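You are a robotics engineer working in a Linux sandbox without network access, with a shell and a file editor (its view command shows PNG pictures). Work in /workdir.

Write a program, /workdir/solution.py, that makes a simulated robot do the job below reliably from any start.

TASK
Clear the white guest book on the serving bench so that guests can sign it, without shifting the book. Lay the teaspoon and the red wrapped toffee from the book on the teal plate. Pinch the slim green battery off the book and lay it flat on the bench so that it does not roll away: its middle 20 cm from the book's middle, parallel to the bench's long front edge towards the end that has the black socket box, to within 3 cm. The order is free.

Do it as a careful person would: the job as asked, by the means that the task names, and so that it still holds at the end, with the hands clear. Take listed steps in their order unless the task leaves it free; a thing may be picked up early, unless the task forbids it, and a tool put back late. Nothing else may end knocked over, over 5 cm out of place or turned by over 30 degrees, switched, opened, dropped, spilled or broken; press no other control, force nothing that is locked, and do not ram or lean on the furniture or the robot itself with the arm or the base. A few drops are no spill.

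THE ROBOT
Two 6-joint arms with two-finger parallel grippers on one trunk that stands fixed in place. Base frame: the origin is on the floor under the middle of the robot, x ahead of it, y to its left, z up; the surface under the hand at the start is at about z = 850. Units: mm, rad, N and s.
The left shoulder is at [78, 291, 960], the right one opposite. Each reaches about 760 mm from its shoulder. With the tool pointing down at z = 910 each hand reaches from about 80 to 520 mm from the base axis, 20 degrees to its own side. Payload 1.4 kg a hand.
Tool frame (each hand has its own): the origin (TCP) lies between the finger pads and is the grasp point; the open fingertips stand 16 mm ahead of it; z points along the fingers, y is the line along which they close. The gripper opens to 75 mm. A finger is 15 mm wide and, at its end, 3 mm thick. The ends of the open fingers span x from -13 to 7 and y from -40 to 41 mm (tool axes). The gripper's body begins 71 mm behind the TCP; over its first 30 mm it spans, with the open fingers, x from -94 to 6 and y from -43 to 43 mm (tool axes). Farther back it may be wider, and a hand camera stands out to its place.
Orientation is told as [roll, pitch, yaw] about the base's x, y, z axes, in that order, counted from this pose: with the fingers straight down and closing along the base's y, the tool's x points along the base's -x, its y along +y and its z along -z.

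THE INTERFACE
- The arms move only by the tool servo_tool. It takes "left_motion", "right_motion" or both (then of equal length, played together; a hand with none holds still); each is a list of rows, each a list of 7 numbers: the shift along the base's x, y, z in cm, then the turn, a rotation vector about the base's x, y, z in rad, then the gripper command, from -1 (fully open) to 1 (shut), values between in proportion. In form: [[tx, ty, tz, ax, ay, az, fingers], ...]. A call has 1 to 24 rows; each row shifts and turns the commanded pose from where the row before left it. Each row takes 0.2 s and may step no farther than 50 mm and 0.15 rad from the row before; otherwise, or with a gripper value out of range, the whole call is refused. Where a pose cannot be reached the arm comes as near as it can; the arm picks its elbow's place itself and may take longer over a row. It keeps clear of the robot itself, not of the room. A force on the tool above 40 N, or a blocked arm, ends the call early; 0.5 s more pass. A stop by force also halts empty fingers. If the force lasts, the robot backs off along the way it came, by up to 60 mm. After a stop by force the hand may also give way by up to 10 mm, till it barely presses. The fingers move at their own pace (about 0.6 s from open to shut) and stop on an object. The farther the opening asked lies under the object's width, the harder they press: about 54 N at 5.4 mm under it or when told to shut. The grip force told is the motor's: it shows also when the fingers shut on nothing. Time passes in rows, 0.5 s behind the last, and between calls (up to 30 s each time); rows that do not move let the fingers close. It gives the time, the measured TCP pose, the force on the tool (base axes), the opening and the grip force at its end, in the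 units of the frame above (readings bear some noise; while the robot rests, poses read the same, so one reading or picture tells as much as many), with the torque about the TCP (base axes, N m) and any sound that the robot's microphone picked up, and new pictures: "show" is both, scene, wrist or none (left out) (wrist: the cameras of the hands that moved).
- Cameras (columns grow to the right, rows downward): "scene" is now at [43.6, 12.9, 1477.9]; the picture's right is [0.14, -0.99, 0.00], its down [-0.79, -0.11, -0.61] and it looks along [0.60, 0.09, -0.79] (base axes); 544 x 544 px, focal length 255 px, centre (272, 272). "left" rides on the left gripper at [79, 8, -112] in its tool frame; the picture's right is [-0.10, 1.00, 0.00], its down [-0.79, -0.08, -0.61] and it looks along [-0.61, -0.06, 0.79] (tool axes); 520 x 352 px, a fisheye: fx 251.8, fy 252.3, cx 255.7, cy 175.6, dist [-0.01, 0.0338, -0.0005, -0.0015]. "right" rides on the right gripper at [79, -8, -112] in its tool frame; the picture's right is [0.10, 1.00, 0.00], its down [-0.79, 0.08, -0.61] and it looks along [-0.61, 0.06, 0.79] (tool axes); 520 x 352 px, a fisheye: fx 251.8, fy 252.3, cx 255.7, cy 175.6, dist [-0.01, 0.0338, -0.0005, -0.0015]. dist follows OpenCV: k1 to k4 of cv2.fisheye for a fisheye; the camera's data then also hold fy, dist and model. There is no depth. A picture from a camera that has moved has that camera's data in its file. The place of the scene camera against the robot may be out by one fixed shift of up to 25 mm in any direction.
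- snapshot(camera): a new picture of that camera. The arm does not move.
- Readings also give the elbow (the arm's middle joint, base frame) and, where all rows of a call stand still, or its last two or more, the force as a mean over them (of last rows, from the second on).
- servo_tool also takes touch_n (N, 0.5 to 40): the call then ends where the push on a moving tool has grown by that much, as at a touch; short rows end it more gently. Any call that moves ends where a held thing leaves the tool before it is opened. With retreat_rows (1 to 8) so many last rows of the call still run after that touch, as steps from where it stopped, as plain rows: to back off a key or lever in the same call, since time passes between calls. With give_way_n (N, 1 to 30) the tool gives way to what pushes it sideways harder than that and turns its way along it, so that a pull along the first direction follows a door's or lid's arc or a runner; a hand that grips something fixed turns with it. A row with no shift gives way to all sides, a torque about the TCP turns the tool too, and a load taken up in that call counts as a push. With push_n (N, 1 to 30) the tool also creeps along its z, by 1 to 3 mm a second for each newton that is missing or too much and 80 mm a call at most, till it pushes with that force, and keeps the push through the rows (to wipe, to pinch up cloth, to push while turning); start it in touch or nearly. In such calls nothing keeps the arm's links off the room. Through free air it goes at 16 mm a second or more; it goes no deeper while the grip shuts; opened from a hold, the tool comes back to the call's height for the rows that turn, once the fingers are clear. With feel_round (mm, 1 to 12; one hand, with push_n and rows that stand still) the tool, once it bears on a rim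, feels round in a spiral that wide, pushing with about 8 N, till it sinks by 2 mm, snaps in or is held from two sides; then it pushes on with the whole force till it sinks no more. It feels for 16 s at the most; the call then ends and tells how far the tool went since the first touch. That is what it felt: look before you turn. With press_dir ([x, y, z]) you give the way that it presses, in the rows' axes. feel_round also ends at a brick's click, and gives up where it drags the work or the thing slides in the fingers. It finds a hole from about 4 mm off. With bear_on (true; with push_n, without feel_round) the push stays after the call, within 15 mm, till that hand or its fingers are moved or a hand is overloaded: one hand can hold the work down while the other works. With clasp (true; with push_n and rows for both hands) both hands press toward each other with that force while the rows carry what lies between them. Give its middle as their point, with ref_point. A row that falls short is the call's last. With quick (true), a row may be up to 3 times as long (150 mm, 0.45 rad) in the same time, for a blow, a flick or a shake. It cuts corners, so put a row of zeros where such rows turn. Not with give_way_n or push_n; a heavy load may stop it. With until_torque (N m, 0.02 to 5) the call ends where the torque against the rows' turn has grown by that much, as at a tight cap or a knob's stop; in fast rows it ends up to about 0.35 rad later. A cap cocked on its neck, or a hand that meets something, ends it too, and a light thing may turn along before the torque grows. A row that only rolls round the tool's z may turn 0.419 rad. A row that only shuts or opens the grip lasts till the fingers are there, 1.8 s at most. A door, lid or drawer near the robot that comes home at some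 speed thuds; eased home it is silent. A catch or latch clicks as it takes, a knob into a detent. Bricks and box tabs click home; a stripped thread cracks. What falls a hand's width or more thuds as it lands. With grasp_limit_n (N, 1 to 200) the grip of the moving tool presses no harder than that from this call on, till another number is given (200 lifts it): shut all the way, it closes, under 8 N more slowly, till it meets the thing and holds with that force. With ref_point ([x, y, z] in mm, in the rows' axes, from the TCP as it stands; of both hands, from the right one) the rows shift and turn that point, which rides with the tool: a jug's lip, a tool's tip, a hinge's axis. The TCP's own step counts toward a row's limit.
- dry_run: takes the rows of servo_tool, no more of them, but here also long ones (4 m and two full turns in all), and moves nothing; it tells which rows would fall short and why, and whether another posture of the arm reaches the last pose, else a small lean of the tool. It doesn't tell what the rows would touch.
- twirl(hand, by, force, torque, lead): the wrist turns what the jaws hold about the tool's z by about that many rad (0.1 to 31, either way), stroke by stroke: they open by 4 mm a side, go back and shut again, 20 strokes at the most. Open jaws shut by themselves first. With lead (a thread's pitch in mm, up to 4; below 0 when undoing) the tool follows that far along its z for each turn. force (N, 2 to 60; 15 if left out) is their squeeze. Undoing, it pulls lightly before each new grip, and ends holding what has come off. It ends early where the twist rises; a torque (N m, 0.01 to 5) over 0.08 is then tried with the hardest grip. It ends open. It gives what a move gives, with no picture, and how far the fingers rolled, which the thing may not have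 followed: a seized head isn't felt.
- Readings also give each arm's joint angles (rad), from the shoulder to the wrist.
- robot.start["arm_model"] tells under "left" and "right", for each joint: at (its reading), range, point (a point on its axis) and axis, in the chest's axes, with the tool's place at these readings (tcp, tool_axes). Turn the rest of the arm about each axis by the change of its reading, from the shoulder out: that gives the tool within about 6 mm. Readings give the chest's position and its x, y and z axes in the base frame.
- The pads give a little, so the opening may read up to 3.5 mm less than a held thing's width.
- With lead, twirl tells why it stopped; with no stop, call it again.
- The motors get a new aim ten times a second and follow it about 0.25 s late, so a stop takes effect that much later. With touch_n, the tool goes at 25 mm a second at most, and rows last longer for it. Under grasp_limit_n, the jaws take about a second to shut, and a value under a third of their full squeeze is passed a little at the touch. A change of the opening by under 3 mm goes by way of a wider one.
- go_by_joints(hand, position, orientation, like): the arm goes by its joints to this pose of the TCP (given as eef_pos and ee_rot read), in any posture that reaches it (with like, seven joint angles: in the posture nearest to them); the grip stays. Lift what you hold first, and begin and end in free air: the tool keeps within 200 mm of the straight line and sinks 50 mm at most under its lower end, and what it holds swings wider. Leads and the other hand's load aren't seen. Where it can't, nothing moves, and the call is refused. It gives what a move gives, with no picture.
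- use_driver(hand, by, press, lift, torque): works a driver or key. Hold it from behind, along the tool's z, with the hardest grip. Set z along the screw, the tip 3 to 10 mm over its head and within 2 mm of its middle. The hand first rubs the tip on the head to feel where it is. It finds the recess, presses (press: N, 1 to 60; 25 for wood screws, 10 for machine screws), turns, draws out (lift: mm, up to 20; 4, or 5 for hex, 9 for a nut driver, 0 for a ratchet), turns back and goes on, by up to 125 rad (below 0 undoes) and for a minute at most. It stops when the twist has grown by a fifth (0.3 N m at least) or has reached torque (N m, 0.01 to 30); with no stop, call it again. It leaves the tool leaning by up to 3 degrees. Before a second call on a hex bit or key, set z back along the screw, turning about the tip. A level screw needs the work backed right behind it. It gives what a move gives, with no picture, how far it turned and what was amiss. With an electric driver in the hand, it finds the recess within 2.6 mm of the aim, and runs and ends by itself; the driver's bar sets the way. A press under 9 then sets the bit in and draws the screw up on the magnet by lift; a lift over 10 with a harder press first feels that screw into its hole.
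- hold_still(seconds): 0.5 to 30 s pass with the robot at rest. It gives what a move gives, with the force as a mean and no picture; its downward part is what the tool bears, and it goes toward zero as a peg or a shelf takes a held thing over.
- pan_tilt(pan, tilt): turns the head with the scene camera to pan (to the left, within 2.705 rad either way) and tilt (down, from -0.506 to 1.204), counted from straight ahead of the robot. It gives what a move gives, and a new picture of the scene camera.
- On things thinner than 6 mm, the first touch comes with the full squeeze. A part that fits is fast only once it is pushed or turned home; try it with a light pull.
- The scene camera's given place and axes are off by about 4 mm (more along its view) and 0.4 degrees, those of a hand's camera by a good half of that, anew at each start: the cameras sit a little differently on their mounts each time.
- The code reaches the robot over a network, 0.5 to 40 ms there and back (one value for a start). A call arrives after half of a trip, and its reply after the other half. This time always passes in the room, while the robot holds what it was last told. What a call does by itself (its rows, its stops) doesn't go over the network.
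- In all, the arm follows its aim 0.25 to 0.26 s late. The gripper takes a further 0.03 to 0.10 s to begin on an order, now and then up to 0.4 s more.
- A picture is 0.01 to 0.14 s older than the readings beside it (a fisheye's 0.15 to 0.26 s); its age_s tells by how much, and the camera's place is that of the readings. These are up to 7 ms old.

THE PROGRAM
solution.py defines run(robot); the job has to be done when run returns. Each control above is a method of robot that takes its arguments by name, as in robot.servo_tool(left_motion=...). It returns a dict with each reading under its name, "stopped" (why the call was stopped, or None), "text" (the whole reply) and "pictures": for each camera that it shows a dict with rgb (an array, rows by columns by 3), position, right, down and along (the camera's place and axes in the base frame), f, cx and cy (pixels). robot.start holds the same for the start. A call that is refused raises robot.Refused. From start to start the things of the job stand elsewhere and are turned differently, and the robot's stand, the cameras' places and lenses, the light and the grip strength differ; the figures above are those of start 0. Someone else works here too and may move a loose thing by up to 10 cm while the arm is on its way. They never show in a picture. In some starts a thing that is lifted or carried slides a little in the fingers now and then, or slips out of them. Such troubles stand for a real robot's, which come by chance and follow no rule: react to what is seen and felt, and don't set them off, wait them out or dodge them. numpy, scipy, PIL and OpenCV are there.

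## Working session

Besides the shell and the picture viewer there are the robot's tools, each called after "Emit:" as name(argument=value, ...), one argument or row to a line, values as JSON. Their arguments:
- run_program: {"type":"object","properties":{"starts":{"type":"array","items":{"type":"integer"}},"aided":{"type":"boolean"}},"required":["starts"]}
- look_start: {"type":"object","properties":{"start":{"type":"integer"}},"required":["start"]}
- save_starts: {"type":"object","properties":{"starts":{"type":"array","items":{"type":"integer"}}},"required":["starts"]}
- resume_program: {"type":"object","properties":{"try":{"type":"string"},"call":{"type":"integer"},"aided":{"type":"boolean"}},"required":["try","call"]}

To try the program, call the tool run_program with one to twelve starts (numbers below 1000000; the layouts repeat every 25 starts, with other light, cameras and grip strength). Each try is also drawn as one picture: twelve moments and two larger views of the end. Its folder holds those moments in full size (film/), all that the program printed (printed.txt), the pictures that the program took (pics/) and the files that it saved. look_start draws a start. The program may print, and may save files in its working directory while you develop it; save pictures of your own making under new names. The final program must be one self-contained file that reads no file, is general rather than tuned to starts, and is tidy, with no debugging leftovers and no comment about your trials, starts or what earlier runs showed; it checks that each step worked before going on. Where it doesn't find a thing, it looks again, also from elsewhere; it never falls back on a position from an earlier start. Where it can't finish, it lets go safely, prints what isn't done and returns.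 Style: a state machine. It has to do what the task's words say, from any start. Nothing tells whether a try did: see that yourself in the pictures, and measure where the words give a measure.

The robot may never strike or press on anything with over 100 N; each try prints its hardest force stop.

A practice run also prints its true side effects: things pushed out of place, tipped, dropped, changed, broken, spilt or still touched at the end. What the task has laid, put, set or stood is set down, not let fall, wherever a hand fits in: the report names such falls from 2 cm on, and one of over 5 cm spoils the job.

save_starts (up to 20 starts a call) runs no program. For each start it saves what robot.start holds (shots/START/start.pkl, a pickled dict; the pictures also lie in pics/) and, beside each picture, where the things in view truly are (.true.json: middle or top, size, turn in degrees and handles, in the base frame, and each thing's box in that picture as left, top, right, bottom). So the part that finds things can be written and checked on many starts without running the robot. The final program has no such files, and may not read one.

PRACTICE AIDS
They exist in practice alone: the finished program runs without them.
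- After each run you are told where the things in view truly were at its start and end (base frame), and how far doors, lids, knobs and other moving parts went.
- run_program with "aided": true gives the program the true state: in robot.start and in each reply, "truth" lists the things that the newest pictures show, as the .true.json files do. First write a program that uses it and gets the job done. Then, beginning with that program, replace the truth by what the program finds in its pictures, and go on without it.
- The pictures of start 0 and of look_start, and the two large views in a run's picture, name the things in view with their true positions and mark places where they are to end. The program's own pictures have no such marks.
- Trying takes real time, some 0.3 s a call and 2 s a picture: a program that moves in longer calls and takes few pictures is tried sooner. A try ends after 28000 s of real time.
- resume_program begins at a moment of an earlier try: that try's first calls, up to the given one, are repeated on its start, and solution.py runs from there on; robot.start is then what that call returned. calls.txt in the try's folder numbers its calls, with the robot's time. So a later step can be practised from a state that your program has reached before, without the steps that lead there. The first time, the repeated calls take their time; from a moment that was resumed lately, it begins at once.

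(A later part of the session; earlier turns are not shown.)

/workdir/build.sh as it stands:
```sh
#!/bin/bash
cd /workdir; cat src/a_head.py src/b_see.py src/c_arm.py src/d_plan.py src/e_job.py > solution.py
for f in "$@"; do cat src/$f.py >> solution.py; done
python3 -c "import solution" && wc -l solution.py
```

```bash
cd /workdir && cat src/c_arm.py src/x_drop.py src/z_debug.py; ./build.sh
```

```text
# ---------------------------------------------------------------- moving

class Interrupted(Exception):
    """A move was cut short, or can't be made."""


class Arm:
    """One arm. Poses are true ones, in the frame of the layout: the read pose plus its error."""

    FRICTION_LAG = np.array([3.0, 12.0, 9.0, 6.5, 5.0, 4.0]) * 1e-3
    ELBOW, LEAST_ELBOW_BEND = 2, 0.5

    def __init__(self, robot, side):
        self.robot, self.side = robot, side
        model, chest = robot.start["arm_model"][side], np.array(robot.start["chest position"])
        self.real = np.linalg.norm(model["axis"], axis=1) > 0.5
        self.model_angles, self.limits, axes, points = (
            np.array(model[key], float)[self.real] for key in ("at", "range", "axis", "point"))
        self.joint_axes, self.joint_points = axes / distance(axes, 0)[:, None], points + chest
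        self.model_tcp = model["tcp"] + chest
        self.model_tool = Rotation.from_matrix(np.array(model["tool_axes"]).T).as_matrix()
        self.shoulder = self.joint_points[0, :2]
        self.reply = robot.start
        self.error = np.zeros(6)        # true pose less read pose: a shift and a turn about the TCP
        self.error_known = False
        camera, (tcp, tool) = View(robot.start["pictures"][side]), self.read_pose
        self.mount, self.mount_axes = tool.T @ (camera.origin - tcp), tool.T @ camera.axes
        self.fitted_mounts = []
        self.lead = np.zeros(6)         # how far each joint's command is ahead of the joint
        self.opening = FULL_GAP
        self.parked = False

    def forward(self, angles):
        """The TCP, the tool's axes and the Jacobian at these joint angles."""
        turn, shift, axes, points = np.eye(3), np.zeros(3), [], []
        for axis, point, change in zip(self.joint_axes, self.joint_points, angles - self.model_angles):
            axes.append(turn @ axis)
            points.append(turn @ point + shift)
            turn = turn @ rotation(axis * change)
            shift = points[-1] - turn @ point
        tcp = turn @ self.model_tcp + shift
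        return tcp, turn @ self.model_tool, np.c_[np.cross(axes, tcp - points), axes].T

    def inverse(self, tcp, tool, angles):
        """The joint angles for a read pose, starting from the given ones, or None."""
        weights = np.repeat([1.0, 200.0], 3)
        lowest, highest = self.limits.T.copy()
        lowest[self.ELBOW] = 0.28
        for _ in range(20):
            at, axes, jacobian = self.forward(angles)
            miss = weights * np.r_[tcp - at, rotation_vector(tool @ axes.T)]
            if np.abs(miss).max() < 0.02:
                return angles
            jacobian = weights[:, None] * jacobian
            step = np.linalg.solve(jacobian.T @ jacobian + 20 * np.eye(6), jacobian.T @ miss)
            angles = np.clip(angles + step / max(1, np.abs(step).max() / 0.5), lowest, highest)
        return None

    def as_read(self, tcp, tool):
        return tcp - self.error[:3], rotation(-self.error[3:]) @ tool

    def reaches(self, tcp, tool):
        """Whether the pose can be taken with some room left in every joint."""
        angles = self.inverse(*self.as_read(tcp, tool), self.model_angles)
        return (angles is not None and angles[self.ELBOW] > self.LEAST_ELBOW_BEND
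                and np.abs(angles[:, None] - self.limits).min() > 0.06)

    def reading(self, name):
        return self.reply[f"{self.side}_{name}"]

    @property
    def gap(self):
        return self.reading("finger_gap")

    @property
    def read_pose(self):
        turn = Rotation.from_euler("xyz", self.reading("ee_rot")).as_matrix()
        return np.array(self.reading("eef_pos"), float), turn @ TOOL_DOWN

    @property
    def tcp(self):
        return self.read_pose[0] + self.error[:3]

    @property
    def tool(self):
        return rotation(self.error[3:]) @ self.read_pose[1]

    @property
    def angles(self):
        read = np.array(self.reading("joint angles"))[self.real]
        exact = self.inverse(*self.read_pose, read)
        return read if exact is None else exact

    def play(self, steps, **options):
        """Sends steps of the commanded pose (mm, rad), cut to the sizes that a call takes."""
        rows = []
        for step in np.array(steps, float):
            parts = int(max(distance(step[:3], 0) / 45, distance(step[3:], 0) / 0.14)) + 1
            row = [*(step[:3] / parts / 10), *(step[3:] / parts), 1 - 2 * self.opening / FULL_GAP]
            rows += [[float(value) for value in row]] * parts
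        for first in range(0, len(rows), 24):
            self.reply = self.robot.servo_tool(**{f"{self.side}_motion": rows[first:first + 24]}, **options)
            self.parked = False
            if self.reply["stopped"]:
                self.lead = np.zeros(6)
                raise Interrupted(self.reply["stopped"])

    def follow(self, path):
        """Leads the joints along a path, each ahead of its aim by the lag that friction gives."""
        poses = [self.forward(path[0] + self.lead)]
        for before, angles in zip(path, path[1:]):
            self.lead = np.clip(self.lead + 6 * (angles - before), -self.FRICTION_LAG, self.FRICTION_LAG)
            poses.append(self.forward(angles + self.lead))
        self.play([np.r_[b[0] - a[0], rotation_vector(b[1] @ a[1].T)] for a, b in zip(poses, poses[1:])])
        self.lead = self.lead + 0.6 * (path[-1] - self.angles)

    def move(self, tcp, tool, pace=20.0):
        """Goes straight to a pose, easing in and out, at a mean pace in mm a row."""
        start, start_tool = self.read_pose
        goal, goal_tool = self.as_read(tcp, tool)
        turn = rotation_vector(goal_tool @ start_tool.T)
        count = int(max(distance(goal, start) / pace, distance(turn, 0) / 0.07)) + 1
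        path = [self.angles]
        for part in 0.5 - 0.5 * np.cos(np.pi * np.arange(1, count + 1) / count):
            angles = self.inverse(start + part * (goal - start), rotation(part * turn) @ start_tool, path[-1])
            if angles is not None:
                path.append(angles)
        if angles is None:
            raise Interrupted("the pose is out of reach")
        self.follow(path)

    def shift(self, step, rows=1):
        """Shifts the commanded pose without turning it, which the joints follow most evenly."""
        before = self.angles
        self.play([[*(step / rows), 0, 0, 0]] * rows)
        commanded = np.linalg.solve(self.forward(before)[2], [*step, 0, 0, 0])
        self.lead = np.clip(self.lead + commanded - (self.angles - before),
                            -2 * self.FRICTION_LAG, 2 * self.FRICTION_LAG)

    def near(self, tcp, sideways):
        """Whether the hand is at a point; a little low will do, as small rises come late."""
        return distance(self.tcp[:2], tcp[:2]) < sideways and -4 < self.tcp[2] - tcp[2] < 1.8

    def creep(self, tcp):
        """Closes in on a point in small shifts, sinking only while above it. Backs off if blocked."""
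        commanded = self.tcp
        for _ in range(16):
            if self.near(tcp, 2.5):
                return
            if distance(commanded, self.tcp) > 16:
                self.shift(self.tcp - commanded)
                raise Interrupted("something is in the fingers' way")
            miss = tcp - self.tcp
            step = 0.65 * miss
            step[2] = np.clip(step[2], -6 if distance(miss[:2], 0) < 3 else -2, max(miss[2] - 3, 0))
            self.shift(step)
            commanded = commanded + step

    def rise_to(self, z, pace=8.0):
        """Goes straight up, as far towards z as the arm reaches."""
        tcp, tool = self.tcp, self.tool
        for height in np.arange(z, tcp[2] + 3, -8.0):
            goal = at_height(tcp[:2], height)
            if self.inverse(*self.as_read(goal, tool), self.angles) is not None:
                self.move(goal, tool, pace)
                return

    def touch_down(self, tcp):
        """Sinks towards a point till the hand stops following, then takes the pressure off."""
        sunk, heights = [0.0], [self.tcp[2]]
        while heights[-1] > tcp[2] - 14 and len(heights) < 60:
            miss = tcp - self.tcp
            steer = np.clip(0.5 * miss[:2], -1.5, 1.5) * (miss[2] < -6)
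            step = 3.5 if miss[2] < -9 else 2.0
            self.shift(at_height(steer, -step))
            sunk.append(sunk[-1] + step)
            heights.append(self.tcp[2])
            behind = np.add(sunk, heights)
            pressed = behind[-1] - behind[-8:].min()
            stalled = len(heights) > 2 and heights[-3] - heights[-1] < 1
            if stalled and (heights[-1] < tcp[2] + 2.5 or pressed > 12):
                self.shift(min(pressed, behind[-1] - behind[-3] + 6) * UP)
                return True
        return False

    def set_fingers(self, opening, rows=2, **options):
        self.opening = float(np.clip(opening, 0, FULL_GAP))
        self.play(np.zeros((rows, 6)), **options)

    def park(self):
        """Lifts the hand off the bench and draws it aside, out of the head camera's view."""
        if self.parked:
            return
        self.rise_to(BOOK_Z + 75)
        tcp, outward = self.tcp, np.sign(self.shoulder[1])
        if tcp[2] < BOOK_Z + 120:
            inward = 70 * (self.shoulder - tcp[:2]) / distance(self.shoulder, tcp[:2])
            self.move(at_height(tcp[:2] + inward, BOOK_Z + 110), self.tool)
        self.opening = FULL_GAP
        self.move(np.array([290, 450 * outward, 1010.0]), tool_axes(0.2, 0.3 * outward), 26)
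        self.parked, self.error_known = True, False

    def view(self):
        """A picture from the hand at rest, with the camera's mount checked against the fingertips."""
        for _ in range(4):
            before = self.tcp
            self.play(np.zeros((1, 6)), show="wrist")
            if distance(self.tcp, before) < 1.2:
                break
        seen = (self.reply["pictures"][self.side], *self.read_pose, self.gap)
        fitted = HandView(*seen, self.mount, self.mount_axes).fitted_mount() if self.gap > 24 else None
        if fitted is not None:
            self.fitted_mounts.append(fitted)
        mount = np.median(self.fitted_mounts, axis=0) if self.fitted_mounts else self.mount
        return HandView(*seen, mount, self.mount_axes)




_carry=Job.carry; _DROPPED=set()
def _drop_carry(self):
    arm,L=self.arm,self.layout
    if self.kind in _DROPPED: return _carry(self)
    _DROPPED.add(self.kind)
    rng=np.random.default_rng(int(abs(self.robot.start['left_eef_pos'][0]*1000+self.robot.start['left_eef_pos'][1]*10))+KINDS.index(self.kind))
    goal,start=self.transfer.goal,arm.tcp+arm.tool@self.held_at
    line=np.linspace(start[:2],goal.xy,200); out=outside_book(line,L.book,L.book_yaw)
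    ok=(out>-12)&((out<45) if self.kind is BATTERY else distance(line,L.plate)>62)
    spot=line[rng.choice(np.flatnonzero(ok))]
    clear_z=L.top(line[:,None,None]+np.multiply.outer(np.linspace(0,self.kind.stations[-1,0]+15,8),CIRCLE[::4]),self.kind).max()+14
    arm.rise_to(arm.tcp[2]+clear_z-start[2],5)
    tcp,tool=self.goal_pose(clear_z-goal.z); arm.move(tcp+np.r_[spot-goal.xy,0],tool,13)
    arm.set_fingers(arm.gap+10,4); arm.set_fingers(0,4)
    t=self.robot.truth[_N[self.kind.name]]; T=self.robot.truth
    _print('DROP',self.kind.name,'outside book',_f(outside_book(np.array(t['centre'][:2]),np.array(T['guest book']['centre'][:2]),0)),'from plate',_f(distance(t['centre'][:2],T['side plate']['centre'][:2])),t['centre'],t['yaw'],t['tilt'])
    raise Interrupted('test drop')
Job.carry=_drop_carry


# ======== development only ========
import pickle as _pk, time as _time
_LOG=[]; _EV=[]; _OUT=[]; _print=print
def print(*a):
    x=' '.join(map(str,a)); _OUT.append(x)
    if not x.startswith((' ','[','cpu')) or '!!' in x: _print(x[:200])
_N={'teaspoon':'teaspoon','toffee':'wrapped toffee','battery':'aa battery'}
def _f(a,n=1): return np.round(np.asarray(a,float),n).tolist()
class _Spy:
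    def __init__(s,r): s._r=r; s.start=r.start; s.Refused=r.Refused; s.truth={}; s.t=0; s.n=0; s._see(r.start)
    def _see(s,rep):
        s.t=rep['t']
        s.truth.update({t['name']:t for t in rep.get('truth',[])})
    def __getattr__(s,name):
        def call(**kw):
            rep=getattr(s._r,name)(**kw); s.n+=1; s._see(rep); _LOG.append((name,kw,rep))
            if rep.get('stopped') or 'sound' in rep['text']: print('   !!',s.t,[l for l in rep['text'].split('\n') if not l.startswith(('left_','right_','chest','head','t:'))])
            return rep
        return call
def _wrap(cls,name,after):
    f=getattr(cls,name)
    def g(self,*a,**k):
        out=f(self,*a,**k); after(self,out,*a,**k); return out
    setattr(cls,name,g)
def _things(job):
    L=job.layout;T=job.robot.truth;out=[]
    d=L.book-T['guest book']['centre'][:2] if 'guest book' in T else np.zeros(2)
    for k,t in sorted(L.things.items(),key=lambda i:i[0] is not job.kind):
        x=f"{k.name[:3]} {_f(t.xy-d)} {np.degrees(wrap(t.yaw)):.1f} z{t.z:.0f} s{getattr(t,'score',0):.2f}"
        if _N[k.name] in T: u=T[_N[k.name]]; x+=f" (true {_f(u['centre'],0)} {u['yaw']:.0f} tilt {u['tilt']})"
        out.append(x)
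    return ' | '.join(out)
for _s in State:
    if _s is not State.END:
        def _mk(name,f):
            def g(self):
                print(f'[{self.robot.t:.1f} #{self.robot.n}] {name}'); return f(self)
            return g
        setattr(Job,_s.name.lower(),_mk(_s.name,getattr(Job,_s.name.lower())))
_al=align; _FITS=[]
def align(view,guess,spread,start):
    out=_al(view,guess,spread,start); _FITS.append((out,guess,spread)); return out
def _look(j,view,arm):
    out,guess,spread=max(_FITS,key=lambda f:f[0].support()); L=j.layout; s=np.r_[arm.error,L.book,L.book_yaw,L.plate]
    _EV.append(dict(n=len(_LOG),state=s,guess=guess,spread=spread,origin=view.origin,axes=view.axes,things={k.name:(t.xy,t.yaw,t.z) for k,t in L.things.items()},edge=(L.edge_yaw,L.edge_offset)))
    print('    look',len(_LOG),_f(s[:3]),_f(np.degrees(s[3:6])),'plate',_f(s[9:]-s[6:8]),int(out.on_book),int(out.on_plate),'off',int(out.off_book),'' if out.sound() else 'UNSOUND',[int(f[0].support()) for f in _FITS] if len(_FITS)>1 else ''); _FITS.clear()
_wrap(Job,'look',_look)
_wrap(Job,'survey',lambda j,o:_FITS.clear())
_ft=fit_thing
def fit_thing(view,guess,*a,**k):
    t,s=_ft(view,guess,*a,**k); t.score=s; return t,s
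_wrap(Job,'sight',lambda j,o,**k: print('    sight',_things(j),'mount',_f([m-j.arm.mount for m in j.arm.fitted_mounts[-1:]]),len(j.arm.fitted_mounts)))
_wrap(Job,'survey',lambda j,o: j.layout and print('    survey book',_f(j.layout.book),'edge',_f(np.degrees(j.layout.edge_yaw)),_f(j.layout.book[0]-j.layout.edge_offset),_things(j),'goal miss',_f(j.layout.things[BATTERY].xy-j.layout.battery_goal()) if BATTERY in j.layout.things else None))
def _tr(j,o):
    t=j.transfer
    if t and o is not State.FINISH: print('    plan',j.kind.name,t.arm.side,'along',t.grip.along,'aside',t.grip.aside,'yaw',_f(np.degrees(wrap(t.grip.yaw))),'open',_f(t.grip.opening),'clear',_f(t.grip.clearance),'tilt',_f(np.degrees([t.grip.tilt,t.goal_tilt])),'goal',_f(t.goal.xy),_f(np.degrees(wrap(t.goal.yaw))),'cost',_f(t.cost))
_wrap(Job,'choose',_tr);_wrap(Job,'approach',_tr)
_wrap(Arm,'move',lambda a,o,p,R,*x: print('      move',_f(p,0),'err',_f(a.tcp-p),_f(np.degrees(rotation_vector(a.tool@R.T))),'elbow',_f(a.angles[2],2)))
_wrap(Arm,'shift',lambda a,o,d,*x: print('        shift',_f(d),_f(a.tcp)))
_wrap(Arm,'creep',lambda a,o,p: print('      creep',o,'err',_f(a.tcp-p)))
_wrap(Arm,'set_fingers',lambda a,o,*x,**k: print('      fingers',_f(x[0]),'gap',a.gap,a.reading('grasp_force'),_f(a.tcp)))
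_wrap(Arm,'touch_down',lambda a,o,z: print('      touch',o,'z-expected',_f(a.tcp-z),_f([r[2][a.side+'_eef_pos'][2]+a.error[2]-z[2] for r in _LOG[-9:] if a.side+'_eef_pos' in r[2]])))
def run(robot):
    t0=_time.process_time(); job=Job(_Spy(robot))
    try: job.run()
    finally:
        print('cpu',round(_time.process_time()-t0,1)); _pk.dump(dict(start=robot.start,log=_LOG,ev=_EV),open('log.pkl','wb'))
        open('trace.txt','w').write('\n'.join(_OUT)+'\n')
1295 solution.py
```

Emit:
run_program(
  starts=[101,107,113,119],
)

```text
start 101: the program ran to its end; ended at 170 s after 129 calls; force stops 0; side effects: none; picture: runs/023_start101/film.png
truly, at the start (base frame, mm): teaspoon middle [557.0, 4.0, 868.0], turned 0.0 degrees; side plate middle [540.0, 178.0, 860.0], turned -102.0 degrees; wrapped toffee middle [557.0, -51.0, 867.0], turned 0.0 degrees; aa battery middle [557.0, -126.0, 868.0], turned 0.0 degrees; serving bench left end top [560.0, -50.0, 850.0], turned 0.0 degrees; guest book middle [557.0, -66.0, 855.0], turned 0.0 degrees
truly, at the end (base frame, mm): teaspoon middle [549.0, 179.0, 863.0], turned 0.0 degrees; side plate middle [540.0, 178.0, 860.0], turned -102.0 degrees; wrapped toffee middle [544.0, 131.0, 862.0], turned -1.0 degrees; aa battery middle [560.0, -268.0, 857.0], turned 0.0 degrees; serving bench left end top [560.0, -50.0, 850.0], turned 0.0 degrees
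truly, parts that move: top serving bench drawer slides from 0 (shut) to 638 (open) mm: 0 at the start, 0 to 0 on the way, 0 at the end; white lantern door turns from 0 (shut) to 120 (open) degrees: 0 at the start, 0 to 0 on the way, 0 at the end; kitchen scale tare button slides from 0 (shut) to 2 (open) mm: -0 at the start, -0 to -0 on the way, -0 at the end; white lantern carry ring turns from 0 (shut) to 95 (open) degrees: 0 at the start, 0 to 0 on the way, 0 at the end; left serving bench door turns from 0 (shut) to 108 (open) degrees: 0 at the start, 0 to 0 on the way, 0 at the end
Done: the book is clear and all things are in place.

start 107: the program ran to its end; ended at 211 s after 158 calls; force stops 0; side effects: none; picture: runs/023_start107/film.png
truly, at the start (base frame, mm): teaspoon middle [534.0, 60.0, 868.0], turned 0.0 degrees; side plate middle [475.0, 250.0, 860.0], turned -84.0 degrees; wrapped toffee middle [534.0, 5.0, 867.0], turned 0.0 degrees; aa battery middle [534.0, -70.0, 868.0], turned 0.0 degrees; serving bench left end top [510.0, 0.0, 850.0], turned 0.0 degrees; guest book middle [534.0, -10.0, 855.0], turned 0.0 degrees
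truly, at the end (base frame, mm): teaspoon middle [484.0, 248.0, 863.0], turned -3.0 degrees; side plate middle [475.0, 250.0, 860.0], turned -84.0 degrees; wrapped toffee middle [479.0, 202.0, 862.0], turned 0.0 degrees; aa battery middle [540.0, -212.0, 857.0], turned 0.0 degrees; serving bench left end top [510.0, 0.0, 850.0], turned 0.0 degrees; tea bag middle [665.0, -515.0, 853.0]; tea bag middle [675.0, -440.0, 853.0]; kitchen scale tare button middle [674.0, 290.0, 869.0], slid to -0.0 (shut 0.0, open 2.0)
truly, parts that move: top serving bench drawer slides from 0 (shut) to 638 (open) mm: 0 at the start, 0 to 0 on the way, 0 at the end; white lantern door turns from 0 (shut) to 120 (open) degrees: 0 at the start, 0 to 0 on the way, 0 at the end; kitchen scale tare button slides from 0 (shut) to 2 (open) mm: -0 at the start, -0 to -0 on the way, -0 at the end; white lantern carry ring turns from 0 (shut) to 95 (open) degrees: 0 at the start, 0 to 0 on the way, 0 at the end; left serving bench door turns from 0 (shut) to 108 (open) degrees: 0 at the start, 0 to 0 on the way, 0 at the end
approach: the pose is out of reach
Done: the book is clear and all things are in place.

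start 113: the program ran to its end; ended at 195 s after 154 calls; force stops 0; side effects: none; picture: runs/023_start113/film.png
truly, at the start (base frame, mm): teaspoon middle [558.0, 102.0, 868.0], turned 0.0 degrees; side plate middle [546.0, 273.0, 860.0], turned 87.0 degrees; wrapped toffee middle [558.0, 47.0, 867.0], turned 0.0 degrees; aa battery middle [558.0, -28.0, 868.0], turned 0.0 degrees; serving bench left end top [560.0, 50.0, 850.0], turned 0.0 degrees; tea bag middle [725.0, -390.0, 853.0]; tea bag middle [715.0, -465.0, 853.0]; guest book middle [558.0, 32.0, 855.0], turned 0.0 degrees; top serving bench drawer middle [707.0, -250.0, 660.0], slid to 0.0 (shut 0.0, open 638.0); mug middle [780.0, -540.0, 897.0], turned -110.0 degrees
truly, at the end (base frame, mm): teaspoon middle [556.0, 273.0, 864.0], turned -1.0 degrees; side plate middle [546.0, 273.0, 860.0], turned 87.0 degrees; wrapped toffee middle [548.0, 226.0, 862.0], turned -1.0 degrees; aa battery middle [560.0, -170.0, 857.0], turned 0.0 degrees; serving bench left end top [560.0, 50.0, 850.0], turned 0.0 degrees; tea bag middle [715.0, -465.0, 853.0]
truly, parts that move: top serving bench drawer slides from 0 (shut) to 638 (open) mm: 0 at the start, 0 to 0 on the way, 0 at the end; white lantern door turns from 0 (shut) to 120 (open) degrees: 0 at the start, 0 to 0 on the way, 0 at the end; kitchen scale tare button slides from 0 (shut) to 2 (open) mm: -0 at the start, -0 to -0 on the way, -0 at the end; white lantern carry ring turns from 0 (shut) to 95 (open) degrees: 0 at the start, 0 to 0 on the way, 0 at the end; left serving bench door turns from 0 (shut) to 108 (open) degrees: 0 at the start, 0 to 0 on the way, 0 at the end
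Done: the book is clear and all things are in place.

start 119: the program ran to its end; ended at 181 s after 139 calls; force stops 0; side effects: none; picture: runs/023_start119/film.png
truly, at the start (base frame, mm): teaspoon middle [512.0, 95.0, 868.0], turned 0.0 degrees; side plate middle [520.0, 240.0, 860.0], turned 0.0 degrees; wrapped toffee middle [512.0, 40.0, 867.0], turned 0.0 degrees; aa battery middle [512.0, -35.0, 868.0], turned 0.0 degrees; serving bench left end top [510.0, 0.0, 850.0], turned 0.0 degrees; tea bag middle [675.0, -440.0, 853.0]; guest book middle [512.0, 25.0, 855.0], turned 0.0 degrees; tea bag middle [665.0, -515.0, 853.0]; top serving bench drawer middle [657.0, -300.0, 660.0], slid to 0.0 (shut 0.0, open 638.0); mug middle [730.0, -590.0, 897.0], turned -110.0 degrees
truly, at the end (base frame, mm): teaspoon middle [528.0, 241.0, 863.0], turned -10.0 degrees; side plate middle [520.0, 240.0, 860.0], turned 0.0 degrees; wrapped toffee middle [524.0, 196.0, 862.0], turned -2.0 degrees; aa battery middle [516.0, -176.0, 857.0], turned -1.0 degrees; serving bench left end top [510.0, 0.0, 850.0], turned 0.0 degrees; tea bag middle [665.0, -515.0, 853.0]; tea bag middle [675.0, -440.0, 853.0]
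truly, parts that move: top serving bench drawer slides from 0 (shut) to 638 (open) mm: 0 at the start, 0 to 0 on the way, 0 at the end; kitchen scale tare button slides from 0 (shut) to 2 (open) mm: -0 at the start, -0 to -0 on the way, -0 at the end; white lantern door turns from 0 (shut) to 120 (open) degrees: 0 at the start, 0 to 0 on the way, 0 at the end; white lantern carry ring turns from 0 (shut) to 95 (open) degrees: 0 at the start, 0 to 0 on the way, 0 at the end; left serving bench door turns from 0 (shut) to 108 (open) degrees: 0 at the start, 0 to 0 on the way, 0 at the end
Done: the book is clear and all things are in place.
```

```bash
cd /workdir && for s in 16 21; do echo == $s; grep -v -e shift -e move runs/022_start$s/trace.txt | cut -c1-230 | sed -n '/DROP teaspoon/,$p' | head -40; done
```

```text
== 16
== 21
```

```bash
cd /workdir && cp solution.py solution_v23.py; for s in 16 21; do echo == $s; grep -v -e shift -e move runs/022_start$s/trace.txt | cut -c1-260 | tail -32; done
```

```text
== 16
      fingers 14.6 gap 14.6 0.0 [454.6, 134.1, 909.8]
      fingers 0.0 gap 0.0 20.8 [454.9, 133.2, 910.9]
carry: test drop
[126.5 #87] RECOVER
      fingers 25.8 gap 25.9 0.0 [454.9, 133.2, 911.0]
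[127.8 #88] SURVEY
    survey book [454.8, 21.0] edge 0.0 140.0 tea [533.9, 129.9] 149.9 z850 s0.00 (true [453.0, 152.0, 857.0] -2 tilt 13) | tof [460.0, 48.9] 3.4 z861 s0.00 (true [459.0, 49.0, 867.0] 0 tilt 0) | bat [462.0, -168.6] -0.6 z850 s0.00 (true [465.0, -168.0, 857.0] 
[139.5 #94] CHOOSE
    plan toffee left along 0 aside 0 yaw 0.0 open 37.0 clear 3.3 tilt [25.0, 25.0] goal [427.8, 199.5] 3.4 cost 3.9
[139.5 #94] APPROACH
    look 98 [-6.4, -18.3, 4.3] [-4.3, -2.0, 4.8] plate [-27.1, 224.3] 71 34 off 0  
    sight tof [459.2, 49.2] 0.0 z861 s0.80 (true [459.0, 49.0, 867.0] 0 tilt 0) | bat [462.0, -168.6] -0.6 z850 s0.00 (true [465.0, -168.0, 857.0] 0 tilt 46) | tea [525.0, 136.4] 162.8 z850 s0.31 (true [453.0, 152.0, 857.0] -2 tilt 13) mount [[0.2, -2.1, -0.8]
    plan toffee left along 0 aside 0 yaw 0.0 open 37.0 clear 3.3 tilt [25.0, 25.0] goal [427.7, 199.3] 0.0 cost 3.6
[148.3 #98] STRADDLE
    look 100 [-7.3, -19.9, 4.3] [-4.1, -2.0, 4.6] plate [-27.0, 224.3] 72 32 off 0  
    sight tof [458.5, 49.3] 0.4 z861 s0.82 (true [459.0, 49.0, 867.0] 0 tilt 0) | bat [462.0, -168.6] -0.6 z850 s0.00 (true [465.0, -168.0, 857.0] 0 tilt 46) | tea [524.1, 136.7] 162.8 z850 s0.31 (true [453.0, 152.0, 857.0] -2 tilt 13) mount [[0.3, -2.1, -1.0]
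      creep None err [-0.3, 0.4, 0.6]
    look 107 [-7.1, -19.4, 4.6] [-4.1, -2.0, 4.4] plate [-26.1, 224.7] 83 30 off 0  
    sight tof [458.5, 49.3] 0.4 z861 s0.83 (true [459.0, 49.0, 867.0] 0 tilt 0) | bat [462.0, -168.6] -0.6 z850 s0.00 (true [465.0, -168.0, 857.0] 0 tilt 46) | tea [524.1, 136.7] 162.8 z850 s0.31 (true [453.0, 152.0, 857.0] -2 tilt 13) mount [[0.2, -2.2, -1.1]
[157.8 #107] PINCH
      fingers 0.0 gap 14.1 22.6 [450.6, 36.3, 883.0]
      fingers 24.1 gap 24.0 0.0 [436.0, 126.0, 906.9]
      fingers 0.0 gap 0.2 0.1 [435.9, 126.8, 906.0]
carry: test drop
[168.8 #112] RECOVER
      fingers 37.0 gap 37.2 0.0 [435.8, 126.9, 906.1]
[170.3 #113] SURVEY
    survey book [454.7, 21.3] edge 0.0 139.0 tof [449.0, 144.9] 2.5 z850 s0.00 (true [443.0, 143.0, 863.0] -3 tilt 49) | bat [462.0, -168.6] -0.5 z850 s0.00 (true [465.0, -168.0, 857.0] 0 tilt 46) | tea [452.2, 151.6] -2.3 z850 s0.00 (true [453.0, 153.0, 857.0
[182.6 #119] CHOOSE
[182.6 #119] FINISH
Not done: teaspoon, toffee
cpu 33.6
== 21
    survey book [572.3, 15.9] edge 0.0 144.0 tea [562.7, 134.1] 2.2 z850 s0.00 (true [562.0, 136.0, 857.0] 2 tilt 13) | tof [555.0, 213.3] 2.3 z856 s0.00 (true [551.0, 214.0, 862.0] 0 tilt 0) | bat [562.6, -178.7] -0.1 z850 s0.00 (true [566.0, -178.0, 857.0] 0
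[275.9 #180] CHOOSE
    plan teaspoon left along 10 aside 0 yaw 0.0 open 12.8 clear 5.5 tilt [25.0, 25.0] goal [565.2, 255.2] 2.2 cost 55.7
[275.9 #180] APPROACH
    look 185 [9.3, -4.7, 1.4] [1.5, -0.2, -2.3] plate [-13.7, 239.2] 55 40 off 2  
    sight tea [567.8, 151.7] -20.4 z850 s0.38 (true [562.0, 136.0, 857.0] 2 tilt 13) | tof [553.5, 213.6] 1.1 z856 s0.81 (true [551.0, 214.0, 862.0] 0 tilt 0) | bat [562.6, -178.7] -0.1 z850 s0.00 (true [566.0, -178.0, 857.0] 0 tilt 13) mount [[1.1, 0.4, 0.1]]
approach: the teaspoon needs another plan
[285.6 #185] RECOVER
[285.6 #185] SURVEY
    survey book [572.4, 15.5] edge 0.0 144.0 tea [562.7, 134.1] 2.2 z850 s0.00 (true [562.0, 136.0, 857.0] 2 tilt 13) | tof [555.0, 213.4] 2.3 z856 s0.00 (true [551.0, 214.0, 862.0] 0 tilt 0) | bat [562.6, -178.7] -0.1 z850 s0.00 (true [566.0, -178.0, 857.0] 0
[294.9 #189] CHOOSE
    plan teaspoon left along 10 aside 0 yaw 0.0 open 12.8 clear 5.5 tilt [25.0, 25.0] goal [565.1, 254.9] 2.2 cost 55.7
[294.9 #189] APPROACH
    look 192 [8.6, -6.3, 1.9] [1.5, -0.3, -2.4] plate [-14.3, 239.2] 58 41 off 0  
    sight tea [567.6, 151.8] -20.2 z850 s0.37 (true [562.0, 136.0, 857.0] 2 tilt 13) | tof [553.0, 213.6] 1.1 z856 s0.81 (true [551.0, 214.0, 862.0] 0 tilt 0) | bat [562.6, -178.7] -0.1 z850 s0.00 (true [566.0, -178.0, 857.0] 0 tilt 13) mount [[1.1, 0.4, 0.1]]
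approach: the teaspoon needs another plan
[303.1 #192] RECOVER
[303.1 #192] SURVEY
    survey book [572.4, 15.7] edge 0.0 144.0 tea [562.2, 134.0] 2.2 z850 s0.00 (true [562.0, 136.0, 857.0] 2 tilt 13) | tof [555.0, 213.4] 2.3 z856 s0.00 (true [551.0, 214.0, 862.0] 0 tilt 0) | bat [564.9, -178.7] 0.4 z850 s0.00 (true [566.0, -178.0, 857.0] 0 
[312.4 #196] CHOOSE
    plan teaspoon left along 10 aside 0 yaw 0.0 open 12.8 clear 5.5 tilt [25.0, 25.0] goal [565.2, 255.0] 2.2 cost 55.7
[312.4 #196] APPROACH
    look 200 [8.9, -3.9, 1.9] [1.4, -0.4, -2.2] plate [-14.6, 239.2] 59 41 off 0  
    sight tea [558.8, 153.5] -21.8 z850 s0.40 (true [562.0, 136.0, 857.0] 2 tilt 13) | tof [552.5, 213.7] 1.7 z856 s0.81 (true [551.0, 214.0, 862.0] 0 tilt 0) | bat [564.9, -178.7] 0.4 z850 s0.00 (true [566.0, -178.0, 857.0] 0 tilt 13) mount [[1.1, 0.4, 0.1]] 
approach: the teaspoon needs another plan
[321.6 #200] RECOVER
[321.6 #200] SURVEY
    survey book [572.2, 15.8] edge 0.0 144.0 tea [562.7, 134.1] 2.2 z850 s0.00 (true [562.0, 136.0, 857.0] 2 tilt 13) | tof [555.0, 213.4] 2.3 z856 s0.00 (true [551.0, 214.0, 862.0] 0 tilt 0) | bat [564.9, -178.7] 0.4 z850 s0.00 (true [566.0, -178.0, 857.0] 0 
[330.5 #204] CHOOSE
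[330.5 #204] FINISH
Not done: teaspoon
cpu 59.1
```

```bash
cd /workdir && cat ov.py t_align.py | head -80; ls runs/022_start21/pics | tail -20; grep -h DROP runs/022_start*/printed.txt
```

```text
"""ov.py run n1 n2 ... : overlay of true things on hand pictures (log index)"""
import sys,pickle,numpy as np,cv2
import solution as S
from scipy.spatial.transform import Rotation as Rot
run=sys.argv[1]; d=pickle.load(open(f'runs/{run}/log.pkl','rb'))
evs=[e for e in d['ev'] if 'scene' not in d['log'][e['n']-1][2]['pictures']]
N={'teaspoon':S.SPOON,'wrapped toffee':S.TOFFEE,'aa battery':S.BATTERY}
if len(sys.argv)<3: print([e['n'] for e in evs]); sys.exit()
tiles=[]
for n in map(int,sys.argv[2:]):
    e=[e for e in evs if e['n']==n][0]; rep=d['log'][n-1][2]; side=list(rep['pictures'])[0]; pic=rep['pictures'][side]
    v=S.View(pic); v.origin=e['origin']; v.axes=e['axes']
    Z=2; im=cv2.resize(pic['rgb'],None,fx=Z,fy=Z,interpolation=cv2.INTER_CUBIC).copy()
    st=e['state']; pts,_,_=S.landmark_edges(st[6:8],st[8],st[9:])
    for p in v.project(pts): cv2.circle(im,tuple(np.round((p+.5)*Z-.5).astype(int).tolist()),1,(255,0,255),-1)
    T={t['name']:t for t in rep.get('truth',[])}
    if 'guest book' in T:
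        sh=st[6:8]-T['guest book']['centre'][:2]
        for name,k in N.items():
            if name in T:
                t=T[name]; z=861 if t['centre'][2]>866 else 855 if t['centre'][2]>860 else 850
                th=S.Thing(k,np.array(t['centre'][:2])+sh,np.radians(t['yaw']),z)
                m=np.zeros(im.shape[:2],np.uint8); S.fill_sections(m,(v.project(S.body_sections(th))+.5)*Z-.5)
                cs,_=cv2.findContours(m,cv2.RETR_EXTERNAL,cv2.CHAIN_APPROX_NONE); cv2.drawContours(im,cs,-1,(255,255,0),1)
    im=im[::-1,::-1][60:704].copy()
    cv2.putText(im,str(n),(5,20),0,.7,(255,255,255),2); tiles.append(im)
if len(tiles)%2: tiles.append(tiles[0]*0)
cv2.imwrite('pics/ov.png',np.vstack([np.hstack(tiles[i:i+2]) for i in range(0,len(tiles),2)])[...,::-1])
import sys,pickle,glob,numpy as np,types
from multiprocessing import Pool
def load(path,**kw):
    m=types.ModuleType('m'); sys.modules['m']=m; exec(open('src/a_head.py').read()+open(path).read(),m.__dict__); m.__dict__.update(kw); return m
def views(S,run):
    d=pickle.load(open(run+'/log.pkl','rb'))
    T={t['name']:t for t in d['start']['truth']}; i=0
    for e in d['ev']:
        while i<e['n']: T.update({t['name']:t for t in d['log'][i][2].get('truth',[])}); i+=1
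        rep=d['log'][e['n']-1][2]; side=list(rep['pictures'])[0]; pic=rep['pictures'][side]
        if side=='scene': continue
        tcp=np.array(rep[side+'_eef_pos']); tool=S.Rotation.from_euler('xyz',rep[side+'_ee_rot']).as_matrix()@S.TOOL_DOWN
        st=e['state']; R=S.rotation(st[3:6])
        v=S.HandView(pic,tcp,tool,rep[side+'_finger_gap'],tool.T@R.T@(e['origin']-tcp-st[:3]),tool.T@R.T@e['axes'])
        v.correct(st); yield e,v,dict(T),side,rep
def work(a):
    run,path,kw=a; S=load(path,**kw); out=[]; rng=np.random.default_rng(0)
    for e,v,T,side,rep in list(views(S,run))[::2]:
        spread=np.array([4]*3+[.02]*3+[.01,.01,1e-4,6,6])
        g=e['state'].copy(); off=g[6:8]-T['guest book']['centre'][:2]; g[9:]=T['side plate']['centre'][:2]+off
        g[:6]+=rng.normal(size=6)*[2,2,2,.008,.008,.008]
        f=S.align(v,g,spread); s=f.state; v.correct(s); errs=[]
        t=T['wrapped toffee']
        if t['centre'][2]==867 and abs(t['tilt'])<20 and rep[side+'_finger_gap']>16:
            th,sc=S.fit_thing(v,S.Thing(S.TOFFEE,np.array(t['centre'][:2])+off,np.radians(t['yaw']),861.))
            if sc>.4: errs.append(th.xy-off-t['centre'][:2])
        out.append((run[5:],e['n'],side,s[:6]-e['state'][:6],f.on_book,f.on_plate,s[9:]-off-T['side plate']['centre'][:2],errs))
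    return out
if __name__=='__main__':
    runs=[r for p in sys.argv[1].split(',') for r in sorted(glob.glob(f'runs/{p}*'))]
    for path,kw in [('src/b_see.py',dict(KG=k)) for k in map(float,sys.argv[2].split(','))]:
        with Pool(2) as p: res=sum(p.map(work,[(r,path,kw) for r in runs]),[])
        pl=np.array([r[6] for r in res if r[5]>=22]); er=np.array([x for r in res for x in r[7]])
        print(path,kw,len(res),'book n',np.mean([r[4] for r in res]).round(1),'plate n',np.mean([r[5] for r in res]).round(1),'plate',pl.mean(0).round(1),pl.std(0).round(1),'toffee',len(er),er.mean(0).round(2),er.std(0).round(2))
        for r in res:
            if np.abs(r[3][:3]).max()>5 or np.abs(r[6]).max()>5 or any(np.abs(x).max()>3 for x in r[7]): print('   ',r[:3],r[3][:3].round(1),np.degrees(r[3][3:]).round(1),r[4],r[5],r[6].round(1),[x.round(1) for x in r[7]])
212_scene.json
212_scene.png
215_left.json
215_left.png
216_left.json
216_left.png
217_left.json
217_left.png
222_scene.json
222_scene.png
225_left.json
225_left.png
230_scene.json
230_scene.png
233_left.json
233_left.png
234_left.json
234_left.png
239_scene.json
239_scene.png
DROP battery outside book -11.5 from plate 315.9 [456.0, -57.0, 868.0] 0.0 39
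DROP teaspoon outside book 15.5 from plate 108.1 [453.0, 152.0, 857.0] -2.0 13
DROP toffee outside book 6.5 from plate 115.5 [443.0, 143.0, 863.0] -3.0 49
DROP battery outside book 45.5 from plate 363.0 [515.0, -123.0, 857.0] 0.0 4
DROP teaspoon outside book 60.5 from plate 52.5 [513.0, 188.0, 869.0] -3.0 29
DROP toffee outside book 54.5 from plate 58.1 [523.0, 182.0, 862.0] -9.0 180
DROP battery outside book 29.5 from plate 392.6 [531.0, -153.0, 857.0] 0.0 2
DROP teaspoon outside book 68.5 from plate 89.5 [499.0, 150.0, 870.0] -15.0 16
DROP toffee outside book -1.5 from plate 163.8 [524.0, 80.0, 867.0] 1.0 0
DROP teaspoon outside book 12.5 from plate 124.7 [562.0, 136.0, 857.0] 2.0 13
DROP toffee outside book -6.5 from plate 143.1 [554.0, 117.0, 867.0] 0.0 0
DROP battery outside book -11.5 from plate 382.6 [454.0, -170.0, 868.0] 0.0 0
DROP teaspoon outside book 80.5 from plate 107.9 [427.0, 104.0, 857.0] 0.0 5
DROP toffee outside book 28.5 from plate 159.1 [376.0, 52.0, 856.0] -101.0 0
DROP battery outside book 57.5 from plate 405.6 [556.0, -215.0, 857.0] -1.0 29
DROP toffee outside book 83.5 from plate 58.0 [523.0, 131.0, 862.0] 13.0 0
```

```bash
cd /workdir && python3 ov.py 022_start21; python3 ov.py 022_start21 185 192; cp pics/ov.png pics/ov1.png; python3 ov.py 022_start16 98 100; python3 -c "
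import cv2,numpy as np
cv2.imwrite('pics/ov.png',np.vstack([cv2.imread('pics/ov1.png'),cv2.imread('pics/ov.png')]))"
```

```text
[6, 8, 13, 24, 26, 31, 34, 36, 38, 40, 42, 44, 46, 48, 50, 52, 54, 56, 58, 60, 65, 87, 89, 99, 113, 115, 122, 135, 137, 142, 146, 168, 176, 185, 192, 200]
```

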